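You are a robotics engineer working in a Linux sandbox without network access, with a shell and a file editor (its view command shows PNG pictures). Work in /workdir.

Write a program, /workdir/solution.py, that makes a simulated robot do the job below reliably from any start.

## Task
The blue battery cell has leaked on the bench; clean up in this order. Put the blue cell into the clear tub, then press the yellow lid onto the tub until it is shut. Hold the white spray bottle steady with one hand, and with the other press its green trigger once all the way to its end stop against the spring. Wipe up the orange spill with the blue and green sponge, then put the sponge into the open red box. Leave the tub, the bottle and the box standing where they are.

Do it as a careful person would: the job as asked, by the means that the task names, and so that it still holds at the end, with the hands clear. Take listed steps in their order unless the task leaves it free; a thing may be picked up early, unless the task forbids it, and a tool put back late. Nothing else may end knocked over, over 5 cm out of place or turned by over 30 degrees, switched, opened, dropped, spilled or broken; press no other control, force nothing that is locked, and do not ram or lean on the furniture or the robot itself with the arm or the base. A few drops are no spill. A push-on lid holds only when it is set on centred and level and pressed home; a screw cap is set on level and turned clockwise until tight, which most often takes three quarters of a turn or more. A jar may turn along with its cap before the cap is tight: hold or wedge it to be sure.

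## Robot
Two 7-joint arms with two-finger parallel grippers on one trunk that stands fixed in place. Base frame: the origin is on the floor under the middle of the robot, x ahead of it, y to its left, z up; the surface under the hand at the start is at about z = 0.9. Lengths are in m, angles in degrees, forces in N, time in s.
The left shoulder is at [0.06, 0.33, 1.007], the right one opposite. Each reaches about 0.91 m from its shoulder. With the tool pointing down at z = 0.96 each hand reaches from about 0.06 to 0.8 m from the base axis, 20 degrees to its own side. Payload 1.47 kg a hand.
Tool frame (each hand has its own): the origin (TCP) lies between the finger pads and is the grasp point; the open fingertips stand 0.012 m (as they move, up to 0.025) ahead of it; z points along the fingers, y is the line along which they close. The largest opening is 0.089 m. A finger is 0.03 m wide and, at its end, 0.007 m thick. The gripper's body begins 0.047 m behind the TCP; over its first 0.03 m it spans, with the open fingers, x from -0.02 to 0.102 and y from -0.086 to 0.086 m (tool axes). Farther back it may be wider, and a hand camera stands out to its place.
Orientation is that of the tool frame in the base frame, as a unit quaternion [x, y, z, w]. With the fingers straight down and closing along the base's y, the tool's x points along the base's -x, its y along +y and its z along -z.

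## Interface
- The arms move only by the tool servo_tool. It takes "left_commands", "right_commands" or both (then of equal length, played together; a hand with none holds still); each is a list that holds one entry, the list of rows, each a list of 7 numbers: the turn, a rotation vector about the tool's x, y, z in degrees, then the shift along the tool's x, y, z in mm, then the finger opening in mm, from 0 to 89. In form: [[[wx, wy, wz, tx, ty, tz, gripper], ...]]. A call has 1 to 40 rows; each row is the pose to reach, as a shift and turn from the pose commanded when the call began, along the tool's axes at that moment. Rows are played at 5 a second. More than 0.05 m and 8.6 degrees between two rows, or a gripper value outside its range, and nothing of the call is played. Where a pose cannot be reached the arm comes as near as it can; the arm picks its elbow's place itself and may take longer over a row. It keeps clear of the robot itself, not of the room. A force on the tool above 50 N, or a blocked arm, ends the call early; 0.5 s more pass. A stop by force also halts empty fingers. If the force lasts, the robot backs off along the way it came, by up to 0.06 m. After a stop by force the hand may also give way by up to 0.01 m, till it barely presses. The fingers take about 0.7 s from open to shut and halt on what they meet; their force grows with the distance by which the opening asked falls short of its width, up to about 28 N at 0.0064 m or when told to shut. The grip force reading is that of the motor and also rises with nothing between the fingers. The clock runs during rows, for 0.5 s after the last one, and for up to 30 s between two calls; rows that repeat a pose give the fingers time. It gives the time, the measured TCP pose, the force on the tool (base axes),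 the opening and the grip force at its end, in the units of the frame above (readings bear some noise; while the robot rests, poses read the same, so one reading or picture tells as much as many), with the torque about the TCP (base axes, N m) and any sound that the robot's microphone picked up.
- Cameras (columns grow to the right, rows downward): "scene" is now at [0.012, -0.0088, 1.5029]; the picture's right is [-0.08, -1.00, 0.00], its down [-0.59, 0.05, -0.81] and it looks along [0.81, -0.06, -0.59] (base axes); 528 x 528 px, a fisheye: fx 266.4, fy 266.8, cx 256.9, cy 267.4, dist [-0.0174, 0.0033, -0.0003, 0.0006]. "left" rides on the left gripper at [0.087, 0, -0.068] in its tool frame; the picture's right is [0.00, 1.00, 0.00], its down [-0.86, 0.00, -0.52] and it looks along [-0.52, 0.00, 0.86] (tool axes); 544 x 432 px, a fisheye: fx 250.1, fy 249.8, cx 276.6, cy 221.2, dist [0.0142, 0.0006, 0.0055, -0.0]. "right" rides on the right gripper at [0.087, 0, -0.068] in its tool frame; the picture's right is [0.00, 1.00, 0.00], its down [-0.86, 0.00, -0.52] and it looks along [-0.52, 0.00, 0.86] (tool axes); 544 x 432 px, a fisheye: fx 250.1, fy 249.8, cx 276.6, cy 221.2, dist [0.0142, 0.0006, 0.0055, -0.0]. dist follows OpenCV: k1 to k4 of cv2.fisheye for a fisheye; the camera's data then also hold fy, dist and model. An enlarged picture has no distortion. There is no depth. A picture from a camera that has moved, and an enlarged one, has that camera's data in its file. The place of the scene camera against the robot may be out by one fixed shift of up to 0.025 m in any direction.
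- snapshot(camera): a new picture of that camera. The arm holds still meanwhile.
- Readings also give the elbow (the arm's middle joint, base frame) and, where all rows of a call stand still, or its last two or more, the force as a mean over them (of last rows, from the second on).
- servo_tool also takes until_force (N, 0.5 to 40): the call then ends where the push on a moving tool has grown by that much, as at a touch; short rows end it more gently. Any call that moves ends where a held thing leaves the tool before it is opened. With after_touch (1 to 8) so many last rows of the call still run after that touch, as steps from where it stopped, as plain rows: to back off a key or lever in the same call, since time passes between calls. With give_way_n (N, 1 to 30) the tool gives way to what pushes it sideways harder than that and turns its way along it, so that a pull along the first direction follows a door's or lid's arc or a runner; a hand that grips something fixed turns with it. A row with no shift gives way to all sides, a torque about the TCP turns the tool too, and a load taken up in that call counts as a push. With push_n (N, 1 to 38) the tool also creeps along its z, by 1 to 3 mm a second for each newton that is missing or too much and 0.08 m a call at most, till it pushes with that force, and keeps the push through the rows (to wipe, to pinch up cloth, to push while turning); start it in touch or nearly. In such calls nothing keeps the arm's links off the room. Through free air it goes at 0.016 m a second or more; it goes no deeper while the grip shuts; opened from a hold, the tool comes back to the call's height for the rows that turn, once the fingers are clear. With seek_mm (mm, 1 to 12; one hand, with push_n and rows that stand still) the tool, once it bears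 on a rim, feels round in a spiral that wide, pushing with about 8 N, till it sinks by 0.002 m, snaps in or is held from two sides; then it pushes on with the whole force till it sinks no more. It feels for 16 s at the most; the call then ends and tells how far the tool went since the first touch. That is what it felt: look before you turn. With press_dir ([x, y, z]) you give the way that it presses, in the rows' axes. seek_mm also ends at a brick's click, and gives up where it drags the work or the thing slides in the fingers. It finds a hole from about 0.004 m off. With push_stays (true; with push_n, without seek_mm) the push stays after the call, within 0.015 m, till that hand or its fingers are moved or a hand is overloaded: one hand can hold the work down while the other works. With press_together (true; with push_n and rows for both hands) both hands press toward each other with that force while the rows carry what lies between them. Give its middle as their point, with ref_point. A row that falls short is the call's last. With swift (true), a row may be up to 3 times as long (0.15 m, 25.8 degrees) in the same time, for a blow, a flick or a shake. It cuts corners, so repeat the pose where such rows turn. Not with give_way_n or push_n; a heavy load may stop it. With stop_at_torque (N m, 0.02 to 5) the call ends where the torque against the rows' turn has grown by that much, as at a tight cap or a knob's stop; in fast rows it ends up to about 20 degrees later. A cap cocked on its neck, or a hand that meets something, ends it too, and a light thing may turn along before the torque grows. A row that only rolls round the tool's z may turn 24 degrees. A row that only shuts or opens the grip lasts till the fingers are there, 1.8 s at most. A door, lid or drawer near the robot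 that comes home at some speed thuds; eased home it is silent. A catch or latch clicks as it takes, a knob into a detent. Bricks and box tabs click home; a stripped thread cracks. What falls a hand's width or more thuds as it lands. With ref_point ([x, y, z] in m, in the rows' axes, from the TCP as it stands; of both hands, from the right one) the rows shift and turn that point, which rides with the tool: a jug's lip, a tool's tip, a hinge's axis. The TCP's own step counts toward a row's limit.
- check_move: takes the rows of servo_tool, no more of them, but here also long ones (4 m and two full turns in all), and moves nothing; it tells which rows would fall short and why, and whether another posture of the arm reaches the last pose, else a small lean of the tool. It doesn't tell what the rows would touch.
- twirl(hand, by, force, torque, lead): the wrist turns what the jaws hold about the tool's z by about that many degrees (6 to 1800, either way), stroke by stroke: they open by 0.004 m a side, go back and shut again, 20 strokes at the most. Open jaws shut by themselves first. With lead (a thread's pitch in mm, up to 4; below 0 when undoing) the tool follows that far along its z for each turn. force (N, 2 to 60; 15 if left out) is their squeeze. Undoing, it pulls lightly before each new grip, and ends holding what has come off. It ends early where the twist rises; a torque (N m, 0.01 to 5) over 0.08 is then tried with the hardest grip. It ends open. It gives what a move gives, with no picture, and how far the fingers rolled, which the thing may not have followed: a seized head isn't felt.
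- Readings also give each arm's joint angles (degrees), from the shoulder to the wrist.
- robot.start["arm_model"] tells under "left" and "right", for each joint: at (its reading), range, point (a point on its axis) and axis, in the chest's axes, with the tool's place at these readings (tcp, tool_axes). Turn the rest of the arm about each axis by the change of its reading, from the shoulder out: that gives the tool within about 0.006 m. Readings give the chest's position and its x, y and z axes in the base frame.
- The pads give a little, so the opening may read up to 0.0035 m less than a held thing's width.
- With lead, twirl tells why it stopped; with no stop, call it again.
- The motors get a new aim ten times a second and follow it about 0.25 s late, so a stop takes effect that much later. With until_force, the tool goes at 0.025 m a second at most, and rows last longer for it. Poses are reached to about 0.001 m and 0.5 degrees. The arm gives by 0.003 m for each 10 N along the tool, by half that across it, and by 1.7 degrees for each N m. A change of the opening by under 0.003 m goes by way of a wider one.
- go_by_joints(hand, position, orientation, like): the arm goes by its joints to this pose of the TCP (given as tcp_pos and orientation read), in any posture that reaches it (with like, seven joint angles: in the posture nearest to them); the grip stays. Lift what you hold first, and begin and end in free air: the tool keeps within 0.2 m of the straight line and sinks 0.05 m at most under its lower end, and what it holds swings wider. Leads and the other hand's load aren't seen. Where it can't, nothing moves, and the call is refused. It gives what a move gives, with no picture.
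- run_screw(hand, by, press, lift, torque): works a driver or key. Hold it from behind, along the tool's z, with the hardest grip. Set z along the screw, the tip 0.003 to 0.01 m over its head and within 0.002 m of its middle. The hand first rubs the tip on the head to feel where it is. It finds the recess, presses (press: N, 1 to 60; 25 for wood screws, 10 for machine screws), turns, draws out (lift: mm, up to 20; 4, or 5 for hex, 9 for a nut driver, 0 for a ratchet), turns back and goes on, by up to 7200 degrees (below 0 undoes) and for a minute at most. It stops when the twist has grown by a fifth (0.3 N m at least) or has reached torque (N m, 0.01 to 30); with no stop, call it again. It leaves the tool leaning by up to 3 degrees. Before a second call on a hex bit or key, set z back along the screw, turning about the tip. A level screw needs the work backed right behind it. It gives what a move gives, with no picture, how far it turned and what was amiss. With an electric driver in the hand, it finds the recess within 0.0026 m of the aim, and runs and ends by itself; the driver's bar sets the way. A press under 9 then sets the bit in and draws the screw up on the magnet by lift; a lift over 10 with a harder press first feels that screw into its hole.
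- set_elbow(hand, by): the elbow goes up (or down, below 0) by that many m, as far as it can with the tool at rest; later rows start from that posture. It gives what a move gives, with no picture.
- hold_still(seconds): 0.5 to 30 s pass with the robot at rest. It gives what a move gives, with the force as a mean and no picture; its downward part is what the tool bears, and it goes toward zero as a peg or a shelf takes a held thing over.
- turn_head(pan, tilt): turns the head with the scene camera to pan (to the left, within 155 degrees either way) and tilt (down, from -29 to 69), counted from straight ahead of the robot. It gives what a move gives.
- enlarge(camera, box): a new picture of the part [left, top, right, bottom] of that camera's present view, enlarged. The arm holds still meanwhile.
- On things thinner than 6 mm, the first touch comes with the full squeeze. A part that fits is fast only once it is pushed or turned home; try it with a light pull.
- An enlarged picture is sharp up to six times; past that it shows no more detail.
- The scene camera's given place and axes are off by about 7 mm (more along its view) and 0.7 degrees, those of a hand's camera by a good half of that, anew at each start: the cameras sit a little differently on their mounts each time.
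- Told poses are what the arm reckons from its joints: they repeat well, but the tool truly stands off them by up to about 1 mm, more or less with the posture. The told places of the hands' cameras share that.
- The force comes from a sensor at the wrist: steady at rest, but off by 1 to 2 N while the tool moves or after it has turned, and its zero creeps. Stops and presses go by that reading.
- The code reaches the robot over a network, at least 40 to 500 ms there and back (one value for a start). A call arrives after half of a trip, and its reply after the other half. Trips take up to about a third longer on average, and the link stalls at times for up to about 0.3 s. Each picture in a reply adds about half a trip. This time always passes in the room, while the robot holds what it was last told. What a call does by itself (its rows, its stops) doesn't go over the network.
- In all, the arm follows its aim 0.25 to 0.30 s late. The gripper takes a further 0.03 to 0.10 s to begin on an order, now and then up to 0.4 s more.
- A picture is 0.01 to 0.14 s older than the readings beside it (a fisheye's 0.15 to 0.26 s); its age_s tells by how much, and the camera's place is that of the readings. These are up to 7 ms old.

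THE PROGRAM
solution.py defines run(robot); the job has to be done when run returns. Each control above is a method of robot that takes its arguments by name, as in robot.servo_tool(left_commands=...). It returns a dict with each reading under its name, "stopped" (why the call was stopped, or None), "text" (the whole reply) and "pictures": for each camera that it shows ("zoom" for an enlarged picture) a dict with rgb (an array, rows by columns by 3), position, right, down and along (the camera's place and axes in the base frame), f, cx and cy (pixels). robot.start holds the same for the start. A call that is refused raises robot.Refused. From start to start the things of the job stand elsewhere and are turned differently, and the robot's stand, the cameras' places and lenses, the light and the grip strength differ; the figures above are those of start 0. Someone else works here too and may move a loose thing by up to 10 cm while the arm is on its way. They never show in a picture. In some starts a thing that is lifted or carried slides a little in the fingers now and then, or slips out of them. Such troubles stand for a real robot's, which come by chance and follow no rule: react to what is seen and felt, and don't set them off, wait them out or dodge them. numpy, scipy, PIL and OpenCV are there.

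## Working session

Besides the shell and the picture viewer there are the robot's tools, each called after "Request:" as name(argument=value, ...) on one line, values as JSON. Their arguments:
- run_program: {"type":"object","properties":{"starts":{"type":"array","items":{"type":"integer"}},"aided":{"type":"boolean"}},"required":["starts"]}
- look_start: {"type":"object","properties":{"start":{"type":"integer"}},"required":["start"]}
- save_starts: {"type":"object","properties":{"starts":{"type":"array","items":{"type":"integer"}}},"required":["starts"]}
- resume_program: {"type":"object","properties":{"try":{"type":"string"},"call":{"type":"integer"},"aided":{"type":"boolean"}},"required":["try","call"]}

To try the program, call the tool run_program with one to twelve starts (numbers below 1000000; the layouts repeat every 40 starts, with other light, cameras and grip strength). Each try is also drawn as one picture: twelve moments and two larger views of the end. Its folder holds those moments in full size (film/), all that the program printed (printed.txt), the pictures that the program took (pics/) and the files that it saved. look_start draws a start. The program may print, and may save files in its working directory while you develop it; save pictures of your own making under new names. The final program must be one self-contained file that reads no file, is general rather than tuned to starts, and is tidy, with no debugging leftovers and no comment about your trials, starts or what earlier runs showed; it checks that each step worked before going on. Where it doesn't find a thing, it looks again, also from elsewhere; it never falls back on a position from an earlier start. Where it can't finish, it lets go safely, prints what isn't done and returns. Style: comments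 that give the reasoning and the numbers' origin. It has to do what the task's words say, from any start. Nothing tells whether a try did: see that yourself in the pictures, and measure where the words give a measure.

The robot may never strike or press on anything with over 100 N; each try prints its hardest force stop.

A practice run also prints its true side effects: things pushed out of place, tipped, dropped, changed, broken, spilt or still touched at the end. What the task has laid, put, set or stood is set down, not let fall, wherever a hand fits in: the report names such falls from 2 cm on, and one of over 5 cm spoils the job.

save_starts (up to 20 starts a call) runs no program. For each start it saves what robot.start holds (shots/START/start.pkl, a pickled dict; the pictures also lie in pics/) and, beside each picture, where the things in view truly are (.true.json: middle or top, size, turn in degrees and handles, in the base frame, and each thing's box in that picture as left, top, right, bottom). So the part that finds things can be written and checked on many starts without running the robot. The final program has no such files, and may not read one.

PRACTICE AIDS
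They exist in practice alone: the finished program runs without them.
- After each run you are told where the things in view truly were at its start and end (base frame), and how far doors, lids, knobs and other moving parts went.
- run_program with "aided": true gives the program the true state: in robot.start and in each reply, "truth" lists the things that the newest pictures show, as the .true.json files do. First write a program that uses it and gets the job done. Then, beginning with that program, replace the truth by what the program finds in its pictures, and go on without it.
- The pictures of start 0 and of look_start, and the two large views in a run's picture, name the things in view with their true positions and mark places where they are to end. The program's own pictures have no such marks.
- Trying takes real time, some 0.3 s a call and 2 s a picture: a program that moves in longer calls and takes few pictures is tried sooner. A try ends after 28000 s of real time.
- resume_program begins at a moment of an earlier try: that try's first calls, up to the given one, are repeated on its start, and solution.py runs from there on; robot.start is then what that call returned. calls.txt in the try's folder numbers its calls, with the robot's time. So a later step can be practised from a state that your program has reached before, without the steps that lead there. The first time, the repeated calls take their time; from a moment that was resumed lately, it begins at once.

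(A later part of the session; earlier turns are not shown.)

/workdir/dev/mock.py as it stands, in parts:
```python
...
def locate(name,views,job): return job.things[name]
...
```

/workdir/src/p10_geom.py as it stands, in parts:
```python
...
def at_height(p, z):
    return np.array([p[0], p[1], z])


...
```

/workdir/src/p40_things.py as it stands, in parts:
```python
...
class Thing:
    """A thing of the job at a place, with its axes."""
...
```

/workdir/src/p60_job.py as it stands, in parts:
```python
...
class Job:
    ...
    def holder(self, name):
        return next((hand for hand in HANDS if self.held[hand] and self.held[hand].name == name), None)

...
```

```bash
cd /workdir && cat src/p70_carry.py src/p72_lid.py
```

```text
# ---------------------------------------------------------------- carrying the cell and the sponge

# Openings to approach, to hold and to let go. The sponge is soft: 38 mm holds it without a deep waist.
OPENINGS = {"cell": (0.060, 0.0, 0.028), "sponge": (0.086, 0.038, 0.070)}
HOME = {"cell": "tub", "sponge": "box"}


def standing(cell):
    return abs(cell.R[2, 2]) > 0.7


def grips(thing):
    """Costs and tool poses, in the thing's axes, that take it across its width from above. Leaning
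    fingers reach a far tub. A sponge taken by one end can be hung into a far box."""
    upright = thing.name == "cell" and standing(thing)
    along = heading(azimuth(thing.R[:, 2] if thing.name == "cell" and not upright else thing.R[:, 0]))
    kinds = [(0, 0, 0), (20, 180, 0), (35, 180, 0), (50, 180, 0)]
    if thing.name == "sponge":
        kinds += [(20, 0, 0.03), (35, 0, 0.03), (35, 180, 0.03), (55, 180, 0.03)]
    for lean, roll, back in kinds:
        R = tool(azimuth(along), lean, roll)
        # The pads' middle is 12 mm ahead of the TCP and 12 mm from the tips, which are 30 mm wide.
        lowest = BENCH + (0.003 if thing.name == "cell" else 0.009) - 0.012 * R[2, 2] + 0.015 * abs(R[2, 0])
        pads = at_height(thing.p - back * along, thing.p[2] + 0.014 if upright else max(lowest, thing.p[2]))
        yield lean / 60 + 20 * back, (thing.R.T @ (pads - 0.012 * R[:, 2] - thing.p), thing.R.T @ R)


def grasp_runs(thing, grip):
    """The grasp, and the pose 7 cm back from it, halfway between upward and along the fingers."""
    if thing.name == "cell" and standing(thing):
        side, askew = np.arange(0, 360, 15), 0
    else:
        side, askew = grid((0, 180), (0, -10, 10, -20, 20))      # the fingers straighten a thing that lies askew
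    axes = thing.turned(side + askew)
    p, R = thing.p + axes @ grip[0], axes @ grip[1]
    return [(p, R), (p + 0.07 * unit(UP - R[..., 2]), R)], np.abs(askew) / 10


def on_floor(held, R, shift, gap):
    """TCP places, from the foot of the tub or box, that leave the held thing that gap over its floor."""
    filling = placed(FILLING[held.name], 0 * shift, R @ held.R)
    return shift - R @ held.p + (FLOOR + gap - (filling[..., 2] - filling[..., 3]).min(-1))[:, None] * UP


def cell_spots(held):
    """The cell standing or lying in the tub: tool places and axes, gaps and costs."""
    yaw, pitch, x, gap = grid(np.arange(0, 360, 15), (0, 90, 180, 270), (0, -0.012, 0.012, -0.024, 0.024), (0, 0.008))
    R = turn(2, yaw) @ turn(1, pitch) @ turn(2, 90 - azimuth(held.R[1])) @ held.R.T
    cost = np.where(R[:, 2, 2] < -0.3, np.abs(x) / 0.04 + gap / 0.008, np.inf)
    return on_floor(held, R, x[:, None] * heading(yaw), gap), R, gap, cost


def settling(p, R):
    """For poses of the sponge in the box's axes: how high its middle comes to rest when it tips
    about its lowest corner, and how far it would then lie beyond the walls, 144 x 94 mm apart."""
    rows, half = np.arange(len(p)), np.array([0.045, 0.030, 0.016])
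    face = (np.abs(R[:, 2]) / half * (1.3, 1.0, 0.8)).argmax(1)      # when in doubt, the worse face
    normal = R[rows, :, face] * np.sign(R[rows, 2, face])[:, None]
    tip = Rotation.from_rotvec(unit(np.cross(normal, UP) + 1e-9) * np.arccos(np.clip(normal[:, 2:], -1, 1))).as_matrix()
    corners = p[:, None] + (balls((-1, 1), (-1, 1), (-1, 1), 0)[:, :3] * half) @ np.swapaxes(R, 1, 2)
    pivot = corners[rows, corners[..., 2].argmin(1)][:, None]
    lying = pivot + (corners - pivot) @ np.swapaxes(tip, 1, 2)
    return FLOOR + half[face], (np.abs(lying[..., :2]) - (0.072, 0.047)).max((1, 2))


def sponge_spots(job, hand, held):
    """The same for the sponge, in the box's axes. Room is short between the walls, the open lid
    and the end of the arm's reach, so random poses are bred for wide margins and for a sponge
    that sinks little and ends under the rim."""
    box, arm, random = job.things["box"], job.rig.arms[hand], np.random.default_rng(0)
    load = placed(FILLING["sponge"], held.p, held.R)
    count = 30000
    lean = random.normal(0, (12, 35, 15), (count, 3)) + random.integers(4, size=(count, 3)) * (90, 0, 180)
    R = turn(2, lean[:, 2]) @ turn(1, lean[:, 1]) @ turn(0, lean[:, 0]) @ held.R.T
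    R[:count // 3] = Rotation.random(count // 3, random).as_matrix()
    low, high = np.array([(-0.045, 0.045), (-0.025, 0.025), (0, 0.03)]).T      # its place, and the gap under it
    spot = random.uniform(low, high, (count, 3)) * random.random((count, 1))
    for step in (0.2, 0.15, 0.1, 0.07, 0.05, 0.03, 0.02, 0.0):
        p = on_floor(held, R, spot * (1, 1, 0), spot[:, 2])
        margin = np.where(R[:, 2, 2] < 0, arm.spare_reach(box.p + p @ box.R.T, box.R @ R), -1)
        some = np.argsort(margin < -0.03, kind="stable")[:5000]
        p, R, spot, margin = p[some], R[some], spot[some], margin[some]
        for rise in (0, 0.04):
            margin = np.minimum(margin, job.plan.hand_room(
                box.p + p @ box.R.T + rise * UP, box.R @ R, OPENINGS["sponge"][2], load, ("bench", "sponge")))
        middle = p + R @ held.p
        rest, beyond = settling(middle, R @ held.R)
        sink = middle[:, 2] - rest
        cost = (np.interp(sink, (0, 0.017, 0.04, 0.1), (0, 0.7, 3, 30)) + np.interp(margin, (-1, 0.002, 0.008), (1000, 2.5, 0))
                + np.maximum(np.interp(rest, (0.019, 0.033, 0.048), (0, 0.8, 6)), np.interp(beyond, (-0.002, 0.02), (0, 5))))
        best = np.argsort(cost)[:150]
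        result = p[best], R[best], spot[best, 2], np.where((margin[best] > 0.002) & (sink[best] < 0.041), cost[best], np.inf)
        parents, noise = np.concatenate([best, random.choice(best, 1200)]), random.normal(0, step, (1350, 6))
        noise[:150] = 0
        R = Rotation.from_rotvec(noise[:, :3]).as_matrix() @ R[parents]
        spot = np.clip(spot[parents] + 0.05 * noise[:, 3:], low, high)
    return result


def face_down(held):
    """The sponge's axes when it lies flat under the fingers, whichever face is up."""
    return turn(0, 0 if held.R[2, 2] < 0 else 180)


def stow_runs(job, hand, held):
    """For a place of the tub or box: the poses that set the held thing in, and those over its rim."""
    p, R, gap, cost = cell_spots(held) if held.name == "cell" else sponge_spots(job, hand, held)

    def runs(home):
        low, axes = home.p + p @ home.R.T, home.R @ R
        return [(low, axes), (low + (home.middle()[2] - BENCH + 0.012 - gap)[:, None] * UP, axes)], cost
    return runs


def in_hand(name, grip):
    return Thing(name, -grip[1].T @ grip[0], grip[1].T)


def grasp_cost(job, hand, thing, grip):
    poses, cost = grasp_runs(thing, grip)
    found = job.alone(hand, poses, OPENINGS[thing.name][0], cost, skip=(thing.name, "bench"))
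    return found[0][0] if found else np.inf


def stow_cost(job, hand, held):
    poses, cost = stow_runs(job, hand, held)(job.things[HOME[held.name]])
    load = placed(FILLING[held.name], held.p, held.R)
    found = job.alone(hand, poses, OPENINGS[held.name][2], cost, load=load, skip=(held.name, "bench"))
    return found[0][0] if found else np.inf


def choose_grip(job, name, errand=lambda hand, held: 0.0):
    """The hand and grip that take a thing best and also serve for its errand and for stowing it.
    One that cannot stow it comes last: the thing then has to be set down and taken anew."""
    options = []
    for hand in HANDS:
        for cost, grip in grips(job.things[name]):
            cost += grasp_cost(job, hand, job.things[name], grip)
            if np.isfinite(cost):
                held = in_hand(name, grip)
                options.append((cost + errand(hand, held) + min(stow_cost(job, hand, held), 12.0), hand, grip))
    options = sorted((o for o in options if np.isfinite(o[0])), key=lambda o: o[0])
    return first(options, f"way to take the {name}")[1:]


def pick(job, name, hand, grip):
    wide, squeeze, _ = OPENINGS[name]
    job.rig.fingers(hand, wide)
    (p, R), (over, _) = job.approach(hand, name, lambda thing: grasp_runs(thing, grip), wide, (name, "bench"))
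    job.rig.move(hand, (over, R), p + 0.7 * (over - p))
    job.rig.move(hand, p, until_force=6)
    job.take(hand, name, squeeze)
    job.rig.move(hand, over, speed=0.1)
    job.check_hold(hand)


def set_down(job, hand, suits=lambda thing: True):
    """Sets the held thing on a free spot of the bench, the way up that it was taken."""
    held = job.held[hand]
    level = job.things[held.name]
    x, y, yaw = grid(np.arange(0.2, 0.7, 0.05), np.arange(-0.6, 0.61, 0.05), np.arange(0, 360, 45))
    places, axes = np.column_stack([x, y, 0 * x + level.p[2]]), level.turned(yaw)
    room = job.plan.room(np.column_stack([places, 0 * x])[:, None], ("bench",))
    cost = np.where((room > 0.08) & (job.bench.inside(places) > 0.025), 5 * np.hypot(x - 0.45, y)
                    + np.interp(np.minimum(room, job.bench.inside(places)), (0, 0.08, 0.15), (6, 1, 0)), np.inf)
    p, R = holding(held, places, axes)
    job.park(OTHER[hand])
    runs = job.plan.reach(hand, [(p, R), (p + 0.06 * UP, R)], 0.03 if held.name == "lid" else OPENINGS[held.name][0],
                          cost, job.load(hand), () if held.name == "lid" else ("bench",), keep=60)
    i = job.go(hand, (run for run in runs if suits(Thing(held.name, places[run[1]], axes[run[1]]))), "to a free spot")
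    job.lower(hand, p[i], beyond=0.012)
    job.let_go(hand, 0.03 if held.name == "lid" else OPENINGS[held.name][0])
    job.back_off(hand)


def regrip(job, hand):
    """Sets the held thing down where a grip that can stow it fits."""
    name = job.held[hand].name
    takers = [(cost + stow_cost(job, h, in_hand(name, grip)), h, grip) for h in HANDS for cost, grip in grips(job.things[name])]
    cost, taker, grip = min(takers, key=lambda taker: taker[0])
    if not np.isfinite(cost):
        raise Trouble(f"there is no way into the {HOME[name]}")
    set_down(job, hand, lambda thing: grasp_cost(job, taker, thing, grip) < 2.0)


def is_home(job, name):
    """Whether the thing, as last seen, lies within the walls of its tub or box."""
    home = job.things[HOME[name]]
    x, y, z = home.R.T @ (job.things[name].p - home.p)
    return z < 0.062 and (np.hypot(x, y) < 0.042 if name == "cell" else abs(x) < 0.06 and abs(y) < 0.04)


def stow(job, name):
    """Brings the cell into the tub or the sponge into the box, from the bench or from a hand."""
    home, release = HOME[name], OPENINGS[name][2]
    for _ in range(3):
        if not job.holder(name):
            if is_home(job, name):
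                return
            pick(job, name, *choose_grip(job, name))
        hand = job.holder(name)
        if np.isfinite(stow_cost(job, hand, job.held[hand])):
            break
        regrip(job, hand)
    else:
        raise Trouble(f"no grip brings the {name} into the {home}")
    (p, R), (over, _) = job.approach(hand, home, stow_runs(job, hand, job.held[hand]), release, ("bench",))
    job.check_hold(hand)
    job.rig.move(hand, (over, R))
    job.lower(hand, p, beyond=0.008)
    job.let_go(hand, release)
    job.rig.move(hand, over, speed=0.08)
    view = job.inspect(home, hand)
    job.spot(name, [view])
    if not is_home(job, name):
        raise Trouble(f"the {name} is not in the {home}")


def tub_the_cell(job):
    job.inspect("tub")
    stow(job, "cell")


def box_the_sponge(job):
    if not job.holder("sponge"):
        job.inspect("box")
    stow(job, "sponge")

# ---------------------------------------------------------------- the lid

# The lid is wider than the fingers open. So it is slid till it juts out over the bench's edge,
# with its middle 15 mm inside, and is pinched there, the tips 12 mm deep.
INSET, PINCH = 0.015, LID_RADIUS - 0.012 + tip_ahead(LID_HEIGHT)


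def pinch_run(lid, az, roll):
    """Level fingers, one under and one over the lid: the pinch, and the pose 4 cm before it."""
    R = tool(az, 88, roll)
    p = lid + LID_HEIGHT / 2 * UP - PINCH * heading(az)
    return [(p, R), (p - 0.04 * R[..., 2], R)]


def pinched(roll):
    """The lid in the axes of the tool that pinches it."""
    R = tool(0, 90, roll).T
    return Thing("lid", R @ np.array([PINCH, 0, -LID_HEIGHT / 2]), R)


def cover_runs(tub, held):
    """The lid too far over the tub, its far side low, so that its skirt hangs outside the far rim
    while the lower finger still clears the near one."""
    az = np.arange(0, 360, 10)
    p, R = holding(held, tub.p + (TUB_HEIGHT + 0.002) * UP + BEYOND * heading(az), turn(2, az) @ turn(1, SLOPE))
    return [(p, R), (p + 0.04 * UP, R)], 0.0


BEYOND, SLOPE, PULL, QUICK, LIFT = 0.012, 12, 0.007, 0.2, 0.001


def slide_runs(lid, goal):
    """The fingers, 70 mm apart, stand behind the lid like the sides of a V and so keep it centred."""
    way = unit(goal - lid)
    R = tool(azimuth(way), 0, np.array([0, 180]))
    behind = (0.014 + np.sqrt(LID_RADIUS ** 2 - 0.035 ** 2)) * way
    low = (0.0025 + tip_ahead(0.07)) * UP
    start, end = lid - behind + low - 0.014 * way, goal - behind + low
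    return [(end + 0 * R[:, 0], R), (start + 0 * R[:, 0], R), (start + 0.07 * UP + 0 * R[:, 0], R)], 0.0


def choose_edge(job):
    """The hand, the spot at the bench's edge and the pinch there, for which all of the way works."""
    lid, tub = job.things["lid"].p, job.things["tub"]
    spots, inward = job.bench.edge_spots(INSET)
    index, slant, roll = grid(range(len(spots)), np.arange(-45, 46, 15), (90, -90))
    index = index.astype(int)
    way = np.linspace(lid, spots, 12).swapaxes(0, 1)
    free = job.plan.room(np.concatenate([way[:, :, None] + ring(LID_RADIUS, 0.008, 12), np.full(way.shape[:2] + (12, 1), 0.008)], -1),
                         ("bench", "lid")).min(-1) > 0
    cost = np.where(free[index], 4 * np.linalg.norm(spots[index] - lid, axis=-1) + np.abs(slant) / 100, np.inf)
    options = []
    for hand in HANDS:
        for side in (90, -90):
            held = pinched(side)
            cover = job.alone(hand, cover_runs(tub, held)[0], 0.015, load=placed(FILLING["lid"], held.p, held.R), skip=("tub", "lid"))
            run = pinch_run(spots[index], inward[index] + slant, side)
            for total, i, _ in cover and job.alone(hand, run, 0.03, np.where(roll == side, cost, np.inf), skip=("lid",), keep=12):
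                slide = job.alone(hand, slide_runs(lid, spots[index[i]])[0], 0.07, skip=("bench", "lid"))
                if slide:
                    options.append((total + cover[0][0] + slide[0][0], hand, spots[index[i]], inward[index[i]] + slant[i], side))
    return first(sorted(options, key=lambda o: o[0]), "way to pinch the lid")[1:]


def slide_lid(job, hand, goal):
    job.rig.fingers(hand, 0.07)
    (end, R), (start, _), (over, _) = job.approach(hand, "lid", lambda lid: slide_runs(lid.p, goal), 0.07, ("bench", "lid"))
    job.rig.move(hand, (over, R), start + 0.02 * UP)
    job.rig.move(hand, start, until_force=5)
    job.rig.move(hand, end, speed=0.06, rest=1)
    back = end + 0.012 * unit(start - end)
    job.rig.move(hand, back, back + 0.08 * UP)
    job.note(Thing("lid", goal, np.eye(3)))


def pinch_lid(job, hand, az, roll):
    job.inspect("lid", hand)
    job.rig.fingers(hand, 0.03)
    run = pinch_run(job.things["lid"].p, az, roll)
    job.go(hand, job.plan.reach(hand, run, 0.03, skip=("bench", "lid")), "to pinch the lid")
    job.eyes.view(hand)
    (p, R), _ = run
    job.rig.move(hand, (p, R), until_force=5)
    job.take(hand, "lid", 0.0)
    job.held[hand] = pinched(roll)
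    job.check_hold(hand)
    # Up and inward, so that it is over the bench should it slip.
    job.rig.move(hand, p + 0.015 * UP, p + 0.06 * UP + 0.02 * heading(az), speed=0.08)
    job.check_hold(hand)
    job.eyes.view(hand)


def cover_tub(job, hand):
    (p, R), (over, _) = job.approach(hand, "tub", lambda tub: cover_runs(tub, job.held[hand]), 0.015, ("tub",))
    job.check_hold(hand)
    job.rig.move(hand, (over, R))
    if not job.lower(hand, p, force=1.5):
        raise Trouble("the lid met no rim")
    # Drawn back along its own slope, just clear of the rim, the skirt hooks the tub and centres it.
    back = turn(2, azimuth(R[:, 2])) @ turn(1, SLOPE) @ (-1, 0, 0)
    p = at_height(p, job.rig.pose(hand)[0][2] + LIFT)
    job.rig.move(hand, (p, R))
    p = p + (BEYOND + PULL) * back
    job.rig.move(hand, p, speed=0.012)
    job.eyes.view(hand)
    job.let_go(hand, 0.014)
    job.rig.move(hand, p + 0.038 * back, speed=QUICK)
    job.rig.move(hand, p + 0.05 * back + 0.05 * UP)


def press_runs(lid):
    """Shut fingers on the lid's middle; where they lean, it is their lower corner that presses."""
    az, lean, roll = grid(np.arange(0, 360, 20), (0, 20, 35, 50), (0, 180))
    R = tool(az, lean, roll)
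    corner = -0.015 * np.sign(R[:, 2, 0].round(6))[:, None] * R[:, :, 0]
    p = at_height(lid.p, BENCH + SHUT_HEIGHT) - tip_ahead(0.0) * R[:, :, 2] - corner
    return [(p, R), (p + 0.06 * UP, R)], lean / 30


def press_lid(job, hand):
    """Tells whether the lid is home: it snaps at about 13 N, and one that rides on the rim stays 4 mm too high."""
    job.rig.fingers(hand, 0.0)
    (p, R), (over, _) = job.approach(hand, "lid", press_runs, 0.0, ("lid", "tub"))
    job.rig.move(hand, (over, R))
    job.lower(hand, p + 0.004 * UP, beyond=0.01)
    job.rig.glide(hand, p - 0.014 * UP, speed=0.008, until_force=22)
    snapped = "snap" in job.rig.state["text"]
    job.rig.move(hand, p + 0.012 * UP, speed=0.05)
    home = snapped or job.lower(hand, p) and job.rig.pose(hand)[0][2] < p[2] + 0.0015
    job.rig.move(hand, over)
    return home


def nudge_runs(lid, tub):
    """A lid that rides on the rim hangs lowest where it juts out. Pushed from there with the back
    of the shut fingers, it slides till its skirt meets the tub, and drops into place."""
    out = heading(azimuth(lid.p - tub.p))
    lean, roll = grid((0, -20, 20, -40, 40), (0, 180))
    R = tool(azimuth(out) + 90, lean, roll)
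    tips = at_height(tub.p, BENCH + TUB_HEIGHT - 0.012) - tip_ahead(0.0) * R[:, :, 2]
    start = tips + (np.linalg.norm((lid.p - tub.p)[:2]) + LID_RADIUS + 0.020) * out
    return [(tips + (LID_RADIUS + 0.002) * out, R), (start, R), (start + 0.05 * UP, R)], np.abs(lean) / 40


def nudge_lid(job):
    poses, cost = nudge_runs(job.things["lid"], job.things["tub"])
    costs = {hand: job.alone(hand, poses, 0.0, cost, skip=("lid", "tub")) for hand in HANDS}
    hand = min(HANDS, key=lambda h: costs[h][0][0] if costs[h] else np.inf)
    job.park(OTHER[hand])
    job.rig.fingers(hand, 0.0)
    i = job.go(hand, job.plan.reach(hand, poses, 0.0, cost, skip=("lid", "tub")), "to centre the lid")
    end, start, over = (p[i] for p, _ in poses)
    job.rig.move(hand, start, until_force=4)
    job.rig.move(hand, end, speed=0.012)
    job.rig.move(hand, start, over)


def lid_on_tub(job):
    x, y, z = job.things["lid"].p - job.things["tub"].p
    return z > 0.06 and np.hypot(x, y) < 0.05


def shut_the_tub(job):
    if not job.holder("lid") and not lid_on_tub(job):
        job.inspect("lid")
        hand, spot, az, roll = choose_edge(job)
        slide_lid(job, hand, spot)
        pinch_lid(job, hand, az, roll)
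    if job.holder("lid"):
        cover_tub(job, job.holder("lid"))
    hand = job.nearer(job.things["tub"].p)
    for _ in range(4):
        job.spot("tub", [job.inspect("lid", hand)])
        if not lid_on_tub(job):
            raise Trouble("the lid is not on the tub")
        if np.linalg.norm((job.things["lid"].p - job.things["tub"].p)[:2]) < 0.012 and press_lid(job, hand):
            return
        job.spot("tub", [job.inspect("lid", hand)])
        nudge_lid(job)
    raise Trouble("the lid does not go home")
```

```bash
cd /workdir && cat src/p74_spray.py src/p76_wipe.py src/p90_main.py; for f in dev/aid.py dev/fix.py dev/tail.py dev/ab.sh dev/mock.py dev/h.py dev/rp.py; do echo "#### $f"; cat $f; done
```

```text
# ---------------------------------------------------------------- the spray

TRIGGER = np.array([0.046, 0.0, 0.209])     # near the trigger's free end, in the bottle's axes
STROKE = 0.017                              # how far that point travels to the end stop


def hold_runs(bottle):
    """Holds close to the trigger's height, so that its push cannot tip the bottle: by the flat
    sides of the head, from any side that is square to them, or by the collar from behind."""
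    tilt, roll = grid(np.arange(-60, 91, 15), (0, 180))
    head = tool(0 * tilt, tilt, roll), np.tile([-0.012, 0, 0.249], (len(tilt), 1)), np.abs(tilt - 20) / 150
    az, tilt, roll = grid((-30, -15, 15, 30), (75, 90), (0, 180))
    collar = tool(az, tilt, roll), np.tile([0, 0, 0.208], (len(az), 1)), 0.8 + np.abs(az) / 60
    R, pads, cost = (np.concatenate(both) for both in zip(head, collar))
    p, R = bottle.p + (pads - 0.013 * R[:, :, 2]) @ bottle.R.T, bottle.R @ R
    return [(p, R), (p - 0.07 * R[:, :, 2], R)], cost


def trigger_runs(bottle):
    """Shut fingers, flat, push the trigger back: with their tip where they come from the front,
    with their corner or their side where they come from the side."""
    slant, tilt, roll = grid(np.arange(-120, 121, 10), (90, 75, 60, 105), (90, -90))
    R = bottle.R @ tool(180 + slant, tilt, roll)
    back = -bottle.R[:, 0]
    side = 0.015 * np.clip(np.abs(slant) / 40, 0, 1) * np.sign(R[:, :, 0] @ back)
    depth = tip_ahead(0.0) - 0.012 * np.clip((np.abs(slant) - 50) / 30, 0, 1)
    p = bottle.p + bottle.R @ TRIGGER - side[:, None] * R[:, :, 0] - depth[:, None] * R[:, :, 2]
    cost = (np.abs(slant) / 100) ** 3 + np.abs(tilt - 90) / 60
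    return [(p + (STROKE + 0.004) * back, R), (p, R), (p - 0.035 * back, R)], cost


def choose_hold(job, bottle):
    """The hand and the hold that leave the other hand the best way to the trigger, or None."""
    options = []
    (holds, hold_cost), (pushes, push_cost) = hold_runs(bottle), trigger_runs(bottle)
    for hand in HANDS:
        if job.plan.reach(OTHER[hand], pushes, 0.0, push_cost, skip=("bottle",), other=None):
            for cost, i, postures in job.alone(hand, holds, 0.06, hold_cost, skip=("bottle",), keep=8):
                holder = np.concatenate(job.plan.body(hand, postures[0], 0.024))
                for more, _, _ in job.plan.reach(OTHER[hand], pushes, 0.0, push_cost, skip=("bottle",), other=holder):
                    options.append((cost + more, hand, i))
    return min(options, default=None)


def push_trigger(job, hand):
    """One stroke. The spring takes 5 N at first and 10 N at the end, so 13 N after a full travel
    is the end stop. The holding hand works against what its own arm gives."""
    rig, holder, bottle = job.rig, OTHER[hand], job.things["bottle"]
    poses, cost = trigger_runs(bottle)
    back = -bottle.R[:, 0]
    rig.fingers(hand, 0.0)
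    i = job.go(hand, job.plan.reach(hand, poses, 0.0, cost, skip=("bottle",)), "to the trigger")
    p, R = poses[1][0][i], poses[1][1][i]
    job.eyes.view(hand)
    rig.move(hand, (p - 0.010 * back, R), speed=0.05, rest=3)
    zero, anchor, (steady, axes) = rig.force(hand), rig.pose(holder)[0], rig.aim[holder]
    depth, force, touch, against = -0.010, 0.0, None, 0.0
    while force < 13 and depth < 0.045:
        depth += 0.004 if force < 8.5 else 0.002
        against += 0.7 * (rig.pose(holder)[0] - anchor) @ back
        stopped = rig.rows({hand: [(p + depth * back, R, 0.0)] * 3, holder: [(steady - against * back, axes, 0.0)] * 3})
        force, apart = (zero - rig.force(hand)) @ back, (rig.pose(hand)[0] - rig.pose(holder)[0]) @ back
        touch = apart if touch is None and force > 2 else touch
        if stopped:
            break
    job.eyes.view(hand)
    rig.rows({hand: [(p + d * back, R, 0.0) for d in np.linspace(depth, -0.035, 7)[1:]],
              holder: [(steady - s * against * back, axes, 0.0) for s in (0.6, 0.3, 0, 0, 0, 0)]})
    if force < 13 or apart - touch < 0.011:
        raise Trouble(f"the trigger did not go to its stop: {force:.0f} N at the end")
    job.sprayed = True


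def spray(job):
    if job.sprayed:      # only once, whatever went wrong afterwards
        return
    job.inspect("bottle")
    choice = choose_hold(job, job.things["bottle"])
    if choice is None:
        raise Trouble("the two hands cannot both reach the bottle")
    _, hand, index = choice

    def runs(bottle):
        poses, cost = hold_runs(bottle)
        return poses, np.where(np.arange(len(cost)) == index, cost, np.inf)

    job.rig.fingers(hand, 0.06)
    (p, R), (over, _) = job.approach(hand, "bottle", runs, 0.06, ("bottle",))
    job.rig.move(hand, (over, R))
    job.rig.move(hand, p, until_force=4)
    try:
        if not 0.018 < job.rig.fingers(hand, 0.0) < 0.036:
            raise Trouble("the fingers did not close on the bottle's head")
        push_trigger(job, OTHER[hand])
        job.park(OTHER[hand])
    finally:
        job.rig.fingers(hand, 0.06)
        job.rig.glide(hand, over, speed=0.08)

# ---------------------------------------------------------------- the spill

SWATH = np.array([0.030, 0.018])    # half length and half width of the part of the sponge that bears


def stroke_runs(job, held, spill):
    """Straight strokes over the spill, with the sponge turned any way, each cut to the longest
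    piece on which the hand stays clear. Gives the runs (end, start, over the start), and which
    spill points each one covers."""
    yaw, axis, lane = grid(np.arange(0, 360, 15), (0, 1), np.arange(-0.06, 0.061, 0.01))
    axis = axis.astype(int)
    along, across = heading(yaw + 90 * axis), heading(yaw + 90 * axis + 90)
    middle = at_height(spill.mean(0), BENCH + 0.016) + lane[:, None] * across
    u = np.einsum("npk,nk->np", spill - middle[:, None], along)
    near = np.abs(np.einsum("npk,nk->np", spill - middle[:, None], across)) < SWATH[1 - axis][:, None]
    steps = np.linspace(np.where(near, u, 0).min(1) - 0.025, np.where(near, u, 0).max(1) + 0.025, 9).T
    p, R = holding(held, middle[:, None] + steps[..., None] * along[:, None], (turn(2, yaw) @ face_down(held))[:, None])
    free = np.zeros(steps.shape, bool)
    useful = near.any(1)
    free[useful] = job.plan.hand_room(p[useful], R[useful], OPENINGS["sponge"][1], placed(FILLING["sponge"], held.p, held.R),
                                      ("bench", "sponge")) > 0.006
    length = np.zeros(steps.shape, int)
    for k in range(steps.shape[1]):
        length[:, k] = (length[:, k - 1] + 1) * free[:, k]
    rows, last = np.arange(len(yaw)), length.argmax(1)
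    begin = np.minimum(last - length[rows, last] + 1, last)
    reach = SWATH[axis][:, None] - 0.005
    covered = near & (u > steps[rows, begin][:, None] - reach) & (u < steps[rows, last][:, None] + reach) & (last > begin)[:, None]
    return [(p[rows, last], R[:, 0]), (p[rows, begin], R[:, 0]), (p[rows, begin] + 0.04 * UP, R[:, 0])], covered


def best_stroke(job, hand, held, spill):
    poses, covered = stroke_runs(job, held, spill)
    cost = np.where(covered.any(1), 6 * (1 - covered.mean(1)), np.inf)
    found = job.alone(hand, poses, OPENINGS["sponge"][1], cost, 3, load=placed(FILLING["sponge"], held.p, held.R), skip=("bench", "sponge"))
    return found, poses, covered


def wipe(job):
    job.inspect("box")
    job.spill = find_spill([job.face(job.nearer(job.spill.mean(0)), job.spill.mean(0))], job)
    if not job.holder("sponge"):
        job.inspect("sponge")

        def errand(hand, held):
            return min((stroke[0] for stroke in best_stroke(job, hand, held, job.spill[::4])[0]), default=np.inf)

        pick(job, "sponge", *choose_grip(job, "sponge", errand))
    hand, middle = job.holder("sponge"), job.spill.mean(0)
    for _ in range(4):
        left = job.spill
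        while len(left):
            found, poses, covered = best_stroke(job, hand, job.held[hand], left)
            if not found:
                break
            i = job.go(hand, found, "to the spill")
            (end, R), (start, _), (over, _) = [(p[i], R[i]) for p, R in poses]
            job.rig.move(hand, (over, R))
            job.check_hold(hand)
            if not job.lower(hand, start + 0.004 * UP, force=2.5, beyond=0.012):
                raise Trouble("the sponge did not touch the bench")
            z = job.rig.pose(hand)[0][2]
            job.rig.move(hand, at_height(end, z), at_height(start, z), speed=0.08)
            job.rig.move(hand, over)
            left = left[~covered[i]]
        job.spill = find_spill([job.face(hand, middle)], job)
        if not len(job.spill):
            return
    raise Trouble("some of the spill is left")

# ---------------------------------------------------------------- the whole job

STEPS = [("look over the bench", survey),
         ("put the cell into the tub", tub_the_cell),
         ("shut the tub", shut_the_tub),
         ("spray once", spray),
         ("wipe up the spill", wipe),
         ("put the sponge into the box", box_the_sponge)]


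def recover(job):
    """After a mishap: notes what the hands have lost, takes them clear and looks at everything anew."""
    job.rig.call("hold_still", seconds=1.0)
    for hand in HANDS:
        if job.held[hand] and not job.holds(hand):
            job.let_go(hand, job.rig.width(hand) + 0.01)
        job.back_off(hand)
    if job.bench:
        find_things(job)


def persist(job, what, step):
    """Tries a step up to five times; every step takes up the work from where things stand."""
    for attempt in range(5):
        try:
            if attempt:
                recover(job)
            return step(job) or True
        except Trouble as trouble:
            print(f"While trying to {what}: {trouble}")
    return False


def stand_clear(job):
    """Sets down whatever is still in a hand, and parks both."""
    for hand in HANDS:
        if job.held[hand]:
            set_down(job, hand)
        job.back_off(hand)
    for hand in HANDS:
        job.park(hand)


def run(robot):
    job = Job(robot)
    todo = list(STEPS)
    while todo and persist(job, *todo[0]):
        todo.pop(0)
    persist(job, "take the hands clear", stand_clear)
    print("Not done: " + "; ".join(what for what, _ in todo) if todo else "All done.")
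#### dev/aid.py
import pickle,time,traceback
np.set_printoptions(precision=4,suppress=True,linewidth=200)
LOG=open('log.txt','w'); SHOTS=[]; TRUTH={}; STATE={'n':0,'step':'start','bias':np.zeros(3)}
def log(*a): print(*a,file=LOG,flush=True)
def upd(r):
    for t in r.get('truth') or []:
        if t['name']=='battery cell' and 0.9045<t['foot_top_z'][0]<0.912 and np.linalg.norm(np.array(t['centre'][:2])-STATE.get('tray',np.array(t['centre'][:2])))<0.13: continue
        o=TRUTH.get(t['name'])
        if o and (np.linalg.norm(np.array(o['centre'])-t['centre'])>0.0015 or o.get('now')!=t.get('now')): log('      moved',t['name'],o['centre'],'->',t['centre'],'tilt',t.get('tilt'),'yaw',t.get('yaw'),t.get('now',''))
        TRUTH[t['name']]=t
_call=Rig.call
def call(s,name,**a):
    t0=s.state['t']; r=_call(s,name,**a); STATE['n']+=1
    h=a.get('hand') or ('left' if 'left_commands' in a else 'right' if 'right_commands' in a else None)
    if h and h+'_tcp_pos' in r:
        extra=[l for l in r['text'].split('\n') if not l.startswith(('t:','left_','right_','chest','head','left joints','right joints','stopped in'))]
        dq=np.abs(np.array(r[h+'_joint angles'])-a['like']).max().round() if 'like' in a else ''
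        log(STATE['n'],name[:5],h[0],r['t'],r[h+'_tcp_pos'],'F',r[h+'_force'],'w',r[h+'_grip_width'],r[h+'_finger_force'],dq,(r['stopped'] or '')[:120],*extra)
    else: log(STATE['n'],name,a)
    upd(r); return r
Rig.call=call
class Eyes:
    def __init__(s,rig): s.rig=rig
    def view(s,cam):
        r=s.rig.call('snapshot',camera=cam); pic=r['pictures'][cam]; job=STATE['job']
        SHOTS.append(dict(n=STATE['n'],cam=cam,step=STATE['step'],by=[f.name for f in traceback.extract_stack()[-5:-1]],truth=dict(TRUTH),seen=[t['name'] for t in r['truth']],
            state={k:v for k,v in s.rig.state.items() if k not in('pictures','truth','text')},held={h:(v.name,v.p,v.R) for h,v in job.held.items() if v}))
        pickle.dump(SHOTS,open('shots.pkl','wb')); return pic
def locate(name,views,job):
    t=true_thing(name,TRUTH[NAMES[name]]); o=job.things.get(name)
    if name=='sponge' and o is not None and t.R[:,0]@o.R[:,0]<0: t.R=t.turned(180)
    if name=='tub' and job.holder('lid'): t.p=t.p+STATE['bias']
    return t
def find_spill(views,job):
    p=views[0]; c=STATE['spill']; X,Y=np.meshgrid(np.arange(-.09,.09,.004),np.arange(-.09,.09,.004)); P=c+np.stack([X.ravel(),Y.ravel(),0*X.ravel()],1)
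    d=P-p['position']; x=d@p['right'];y=d@p['down'];z=d@p['along']; r=np.hypot(x,y)+1e-12; th=np.arctan2(r,z); k=p['dist']; t2=th*th
    s=th*(1+t2*(k[0]+t2*(k[1]+t2*(k[2]+t2*k[3]))))/r; uv=np.clip(np.round(np.column_stack([p['cx']+p['f']*x*s,p['cy']+p['fy']*y*s])).astype(int),0,[543,431])
    hsv=cv2.cvtColor(p['rgb'],cv2.COLOR_RGB2HSV)[uv[:,1],uv[:,0]].astype(int)
    m=(hsv[:,0]>9)&(hsv[:,0]<23)&(hsv[:,1]>60)&(hsv[:,2]>110); log('      spill points',m.sum()); return P[m] if m.sum()>1 else P[:0]
def find_things(job):
    for h in HANDS:
        if not job.held[h]: job.park(h)
    job.eyes.view('scene')
    for h in HANDS:
        if not job.held[h]: job.face(h,STATE['spill'],0.4); break
    for n in NAMES:
        if not job.holder(n): job.note(locate(n,None,job))
def survey(job):
    STATE['job']=job; rig=job.rig; upd(rig.robot.start)
    rig.call('turn_head',pan=0,tilt=45); job.lookout(); job.eyes.view('scene')
    lid=TRUTH['tub lid']; o,R=dev_frame(lid); STATE['tray']=(o+R@[0.835,0.36,0])[:2]; STATE['spill']=at_height(o+R@[0.517,0,0],0.9)
    dev_world(job,lid)
    for k in NAMES: job.note(locate(k,None,job))
    job.spill=STATE['spill'][None]
    c=np.mean([t.p for t in job.things.values()],0); f=heading(azimuth(c)); s=np.cross(UP,f)
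    for h,side in (('left',1),('right',-1)): job.face(h,at_height(c+0.12*f+side*0.25*s,0.9),0.45)
    job.park('right'); rig.call('turn_head',pan=float(azimuth(c)),tilt=45); job.eyes.view('scene')
    k=int(round(job.things['cell'].p[0]*1000+job.things['tub'].p[1]*1000))
    STATE['bias']=VARIANT(k)
def VARIANT(k):
    global QUICK
    b=np.array([[0.002,-0.002,0],[0,0.003,0],[0,-0.004,0],[0.003,0,0],[-0.003,0,0],[0.002,0.003,0]][k%6]); QUICK=[0.2,0.03][k//6%2]
    print('bias',b,'quick',QUICK); return b
#### dev/fix.py
def dev_frame(lid):
    """bench frame from the lid's truth: start-1 frame -> base"""
    R=turn(2,lid['yaw']+90); return at_height(lid['centre'],0)-R@np.array([0.42,0.3,0]),R
def dev_world(job,lid):
    o,R=dev_frame(lid)
    job.bench=Bench(o+R@np.array([0.7,0.15,0]),lid['yaw']+90,(0.4,0.7))
    O=job.plan.obstacles
    O['bench']=job.bench.solids()
    O['clutter']=[b.moved(o,R) for b in (block((0.655,0.815),(-0.335,-0.105),(0.9,0.97)),block((0.76,0.815),(-0.33,-0.2),(0.9,1.03)),block((0.71,0.81),(-0.175,-0.125),(0.9,1.13)),
        block((0.76,0.92),(0.26,0.46),(0.9,0.98)),block((0.83,1.05),(0.55,0.8),(0.9,1.04)),block((1.03,1.1),(-0.55,0.02),(0.9,1.04)),block((0.57,0.79),(-0.53,-0.35),(0.9,0.925)),
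        block((0.3,1.2),(-1.2,-0.6),(0,1.02)),block((0.75,1.3),(-1.2,-0.6),(0,2)),block((0.2,1.2),(0.9,1.5),(0,1.1)))]
def true_thing(name,t):
    if name=='sponge':
        C=np.array(t['corners']); e=C[1]-C[0]
        if np.linalg.norm(e[:2])<0.075: e=C[2]-C[1]
        return Thing(name,t['centre'],turn(2,azimuth(e)))
    foot=at_height(t['centre'],t['foot_top_z'][0] if name=='lid' else 0.9)
    if name=='cell': return Thing(name,t['centre'],np.eye(3) if t['tilt']<45 else turn(2,t['yaw'])@turn(1,90))
    if name=='bottle': return Thing(name,foot+0.0045*heading(t['yaw']),turn(2,t['yaw']+180))
    return Thing(name,foot,turn(2,t['yaw']) if name=='box' else np.eye(3))
NAMES={'cell':'battery cell','tub':'sample tub','lid':'tub lid','sponge':'cleaning sponge','box':'reject box','bottle':'spray bottle'}
#### dev/tail.py

_persist=persist
def persist(job,what,step):
    STATE['step']=step.__name__; STATE['job']=job; log('==',step.__name__)
    def logged(job):
        try: return step(job)
        except Trouble: log(traceback.format_exc()); raise
    ok=_persist(job,what,logged)
    return ok or GO_ON
GO_ON=False
#### dev/ab.sh
cd /workdir; cat $(ls src/p*.py | grep -v 'p5\|p9') dev/fix.py dev/aid.py src/p90_main.py dev/tail.py $1 > solution.py; python3 -c "import ast;ast.parse(open('/workdir/solution.py').read())"
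#### dev/mock.py
# kinematic dry run of the planning on saved layouts: python3 mock.py [starts]
from h import *
import traceback
SRC=sorted(glob.glob('/workdir/src/p*.py'))
for f in SRC:
    if 'p5' not in f and 'p9' not in f: exec(compile(open(f).read(),f,'exec'))
exec(open('/workdir/dev/fix.py').read())
SP=pickle.load(open('/workdir/dev/spills.pkl','rb'))
LIDS={0:(0.88,-0.2,90),21:(0.83,-0.25,90),8:(0.52,0.3,-90),31:(0.52,0.3,-90)}
class Eyes:
    def __init__(s,rig): pass
    def view(s,c): return None
def locate(name,views,job): return job.things[name]
def find_spill(views,job): return job.spill[:0] if job.holder('sponge') else job.spill
class Done(Exception): pass
_pt=push_trigger
def push_trigger(j,h):
    try: _pt(j,h)
    except Done: j.rig.move(h,j.rig.pose(h)[0]+0.025*j.things['bottle'].R[:,0])
class Bot:
    class Refused(Exception): pass
    def __init__(s,st): s.start=dict(st); s.st={k:v for k,v in st.items() if k not in('pictures','arm_model')}; s.st.update(stopped=None,text='snap'); s.legs=0; s.deg=0; s.nrows=0
    def set(s,h,q):
        p,R=s.job.rig.arms[h].pose(q); s.st=dict(s.st); s.st[h+'_joint angles']=q; s.st[h+'_tcp_pos']=p; s.st[h+'_orientation']=Rotation.from_matrix(R).as_quat()
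    def go_by_joints(s,hand,position,orientation,like):
        s.legs+=1; s.deg+=np.abs(np.array(like)-s.st[hand+'_joint angles']).max(); s.set(hand,np.array(like)); s.st['stopped']=None; return s.st
    def servo_tool(s,until_force=None,**k):
        if len([c for c in k if 'commands' in c])==2: s.st=dict(s.st); s.st['left_force']=s.st['right_force']=np.array(s.st['left_force'])+0; s.two=getattr(s,'two',0)+1; raise Trouble('trigger ok') if 0 else Done()
        h='left' if 'left_commands' in k else 'right'; arm=s.job.rig.arms[h]; q=np.array(s.st[h+'_joint angles']); p0,R0=s.job.rig.aim[h]
        for r in k[h+'_commands'][0]:
            s.nrows+=1
            q,miss=arm.follow(q,p0+R0@np.array(r[3:6])/1000,R0@Rotation.from_rotvec(r[:3],degrees=True).as_matrix())
            if miss>0.002 or arm.slack(q)<0: s.warn.add(f'short:{s.step}')
        s.set(h,q); g=r[6]/1000; held=s.job.held[h]
        s.st[h+'_grip_width']=max(g,{'cell':0.018,'lid':0.009,'sponge':0.038}[held.name] if held else 0.024)
        s.st[h+'_finger_force']=4
        s.st['stopped']='touch' if until_force in(1.5,2,2.5,22) else None
        return s.st
def setup(n):
    T=truth(n); bot=Bot(start(n)); job=Job(bot); bot.job=job; bot.warn=set(); bot.step='survey'
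    if n in LIDS: T['tub lid']={'centre':[*LIDS[n][:2],0.905],'yaw':LIDS[n][2],'foot_top_z':[0.9,0.909]}
    job.lookout(); dev_world(job,T['tub lid'])
    for k,v in NAMES.items(): job.note(true_thing(k,T[v]))
    job.spill=SP[n][::2]
    for h in HANDS: job.park(h)
    return bot,job
if __name__=='__main__':
  steps=os.environ.get('STEPS','tub_the_cell,shut_the_tub,spray,wipe,box_the_sponge').split(',')
  for n in [int(a) for a in sys.argv[1:]] or STARTS:
    t=time.time(); bot,job=setup(n); out=[]
    for st in steps:
        bot.step=st; l=bot.legs
        try: globals()[st](job); out.append(f'{bot.legs-l}')
        except Trouble as e:
            out.append(f'[{st}: {e}]')
            for h in HANDS:
                if job.held[h]: job.held[h]=None
            for h in HANDS: bot.set(h,job.rest[h][0][2][0]); job.rig.state=bot.st; job.rig.aim[h]=job.rig.pose(h)
    if 'box_the_sponge' in steps:
        b,g=job.things['box'],job.things['sponge']; out.append('z %.0f'%(1000*g.p[2]-900)); out.append('rest %.0f beyond %.0f'%tuple(1000*v[0] for v in settling(((g.p-b.p)@b.R)[None],(b.R.T@g.R)[None])))
    print(n,*out,'deg',int(bot.deg),'rows',bot.nrows,bot.warn or '',f'{time.time()-t:.0f}s',flush=True)
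#### dev/h.py
import numpy as np, cv2, pickle, json, glob, os, sys, time
from scipy.spatial.transform import Rotation
np.set_printoptions(precision=4,suppress=True,linewidth=170)
def start(s): return pickle.load(open(f'/workdir/shots/{s}/start.pkl','rb'))
def loadpic(f):
    p=json.load(open(f[:-4]+'.json')); p={k:(np.array(v) if isinstance(v,list) else v) for k,v in p.items()}; p['rgb']=cv2.imread(f)[...,::-1].copy(); return p
def truth(s):
    T={}
    for f in glob.glob(f'/workdir/shots/{s}/pics/*.true.json'):
        for t in json.load(open(f))['things']:
            if t['name']=='battery cell' and t['foot_top_z'][0]>0.904: continue
            T[t['name']]=t
    return T
STARTS=[s for s in range(40) if s!=13]
#### dev/rp.py
# rebuild a job from a logged picture moment
from mock import *
def moment(run,s,n=None,last_before=None):
    S=pickle.load(open(f'/workdir/runs/{run}_start{s}/shots.pkl','rb'))
    sh=[x for x in S if x['n']<=n][-1]
    bot,job=setup(s)
    bot.st=dict(bot.st,**sh['state']); job.rig.state=bot.st
    for h in HANDS:
        job.rig.aim[h]=job.rig.pose(h); job.rig.opening[h]=min(0.089,sh['state'][h+'_grip_width'])
    for k,v in NAMES.items(): job.note(true_thing(k,sh['truth'][v]))
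    for h,(nm,p,R) in sh['held'].items(): job.held[h]=Thing(nm,p,R); del job.plan.obstacles[nm]
    return bot,job,sh
def spy(bot,job):
    o=bot.go_by_joints
    def g(hand,position,orientation,like):
        arm=job.rig.arms[hand]; q0=job.rig.joints(hand); q=np.linspace(q0,like,40); p=arm.pose(q)[0]; line=p[-1]-p[0]
        off=p-p[0]-np.clip((p-p[0])@line/(line@line),0,1)[:,None]*line
        other=job.plan.standing(OTHER[hand])
        print(hand,np.round(q0),'->',np.round(like),p[-1],'off %.3f sink %.3f armroom %.3f handroom %.3f'%(np.linalg.norm(off,axis=1).max(),min(p[0,2],p[-1,2])-p[:,2].min(),job.plan.arm_room(hand,q,other).min(),job.plan.hand_room(*arm.pose(q),0.06,other=other).min()))
        return o(hand,position,orientation,like)
    bot.go_by_joints=g
```

```bash
cd /workdir && python3 - <<'E'
s=open('dev/mock.py').read()
s=s.replace("[held.name] if held else 0.024)","[held.name] if held else {'shut_the_tub':0.009,'tub_the_cell':0.018}.get(s.step,0.024))")
s=s.replace("def locate(name,views,job): return job.things[name]","""def locate(name,views,job):
    t=job.things[name]
    if name=='sponge' and t.p[2]>0.935 and not job.holder(name):
        b=job.things['box']; return Thing(name,at_height(t.p,0.93),t.R)
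    return t""")
open('dev/mock.py','w').write(s)
E
cd dev && timeout 500 python3 mock.py 1 2 36; cd .. && sh dev/ab.sh
```

```text
1 6 11 13 25 5 z 30 rest 33 beyond -3 deg 2300 rows 213  21s
2 7 19 13 17 4 z 30 rest 33 beyond 1 deg 2322 rows 219  28s
36 7 13 14 20 6 z 30 rest 33 beyond 11 deg 2138 rows 249  24s
```

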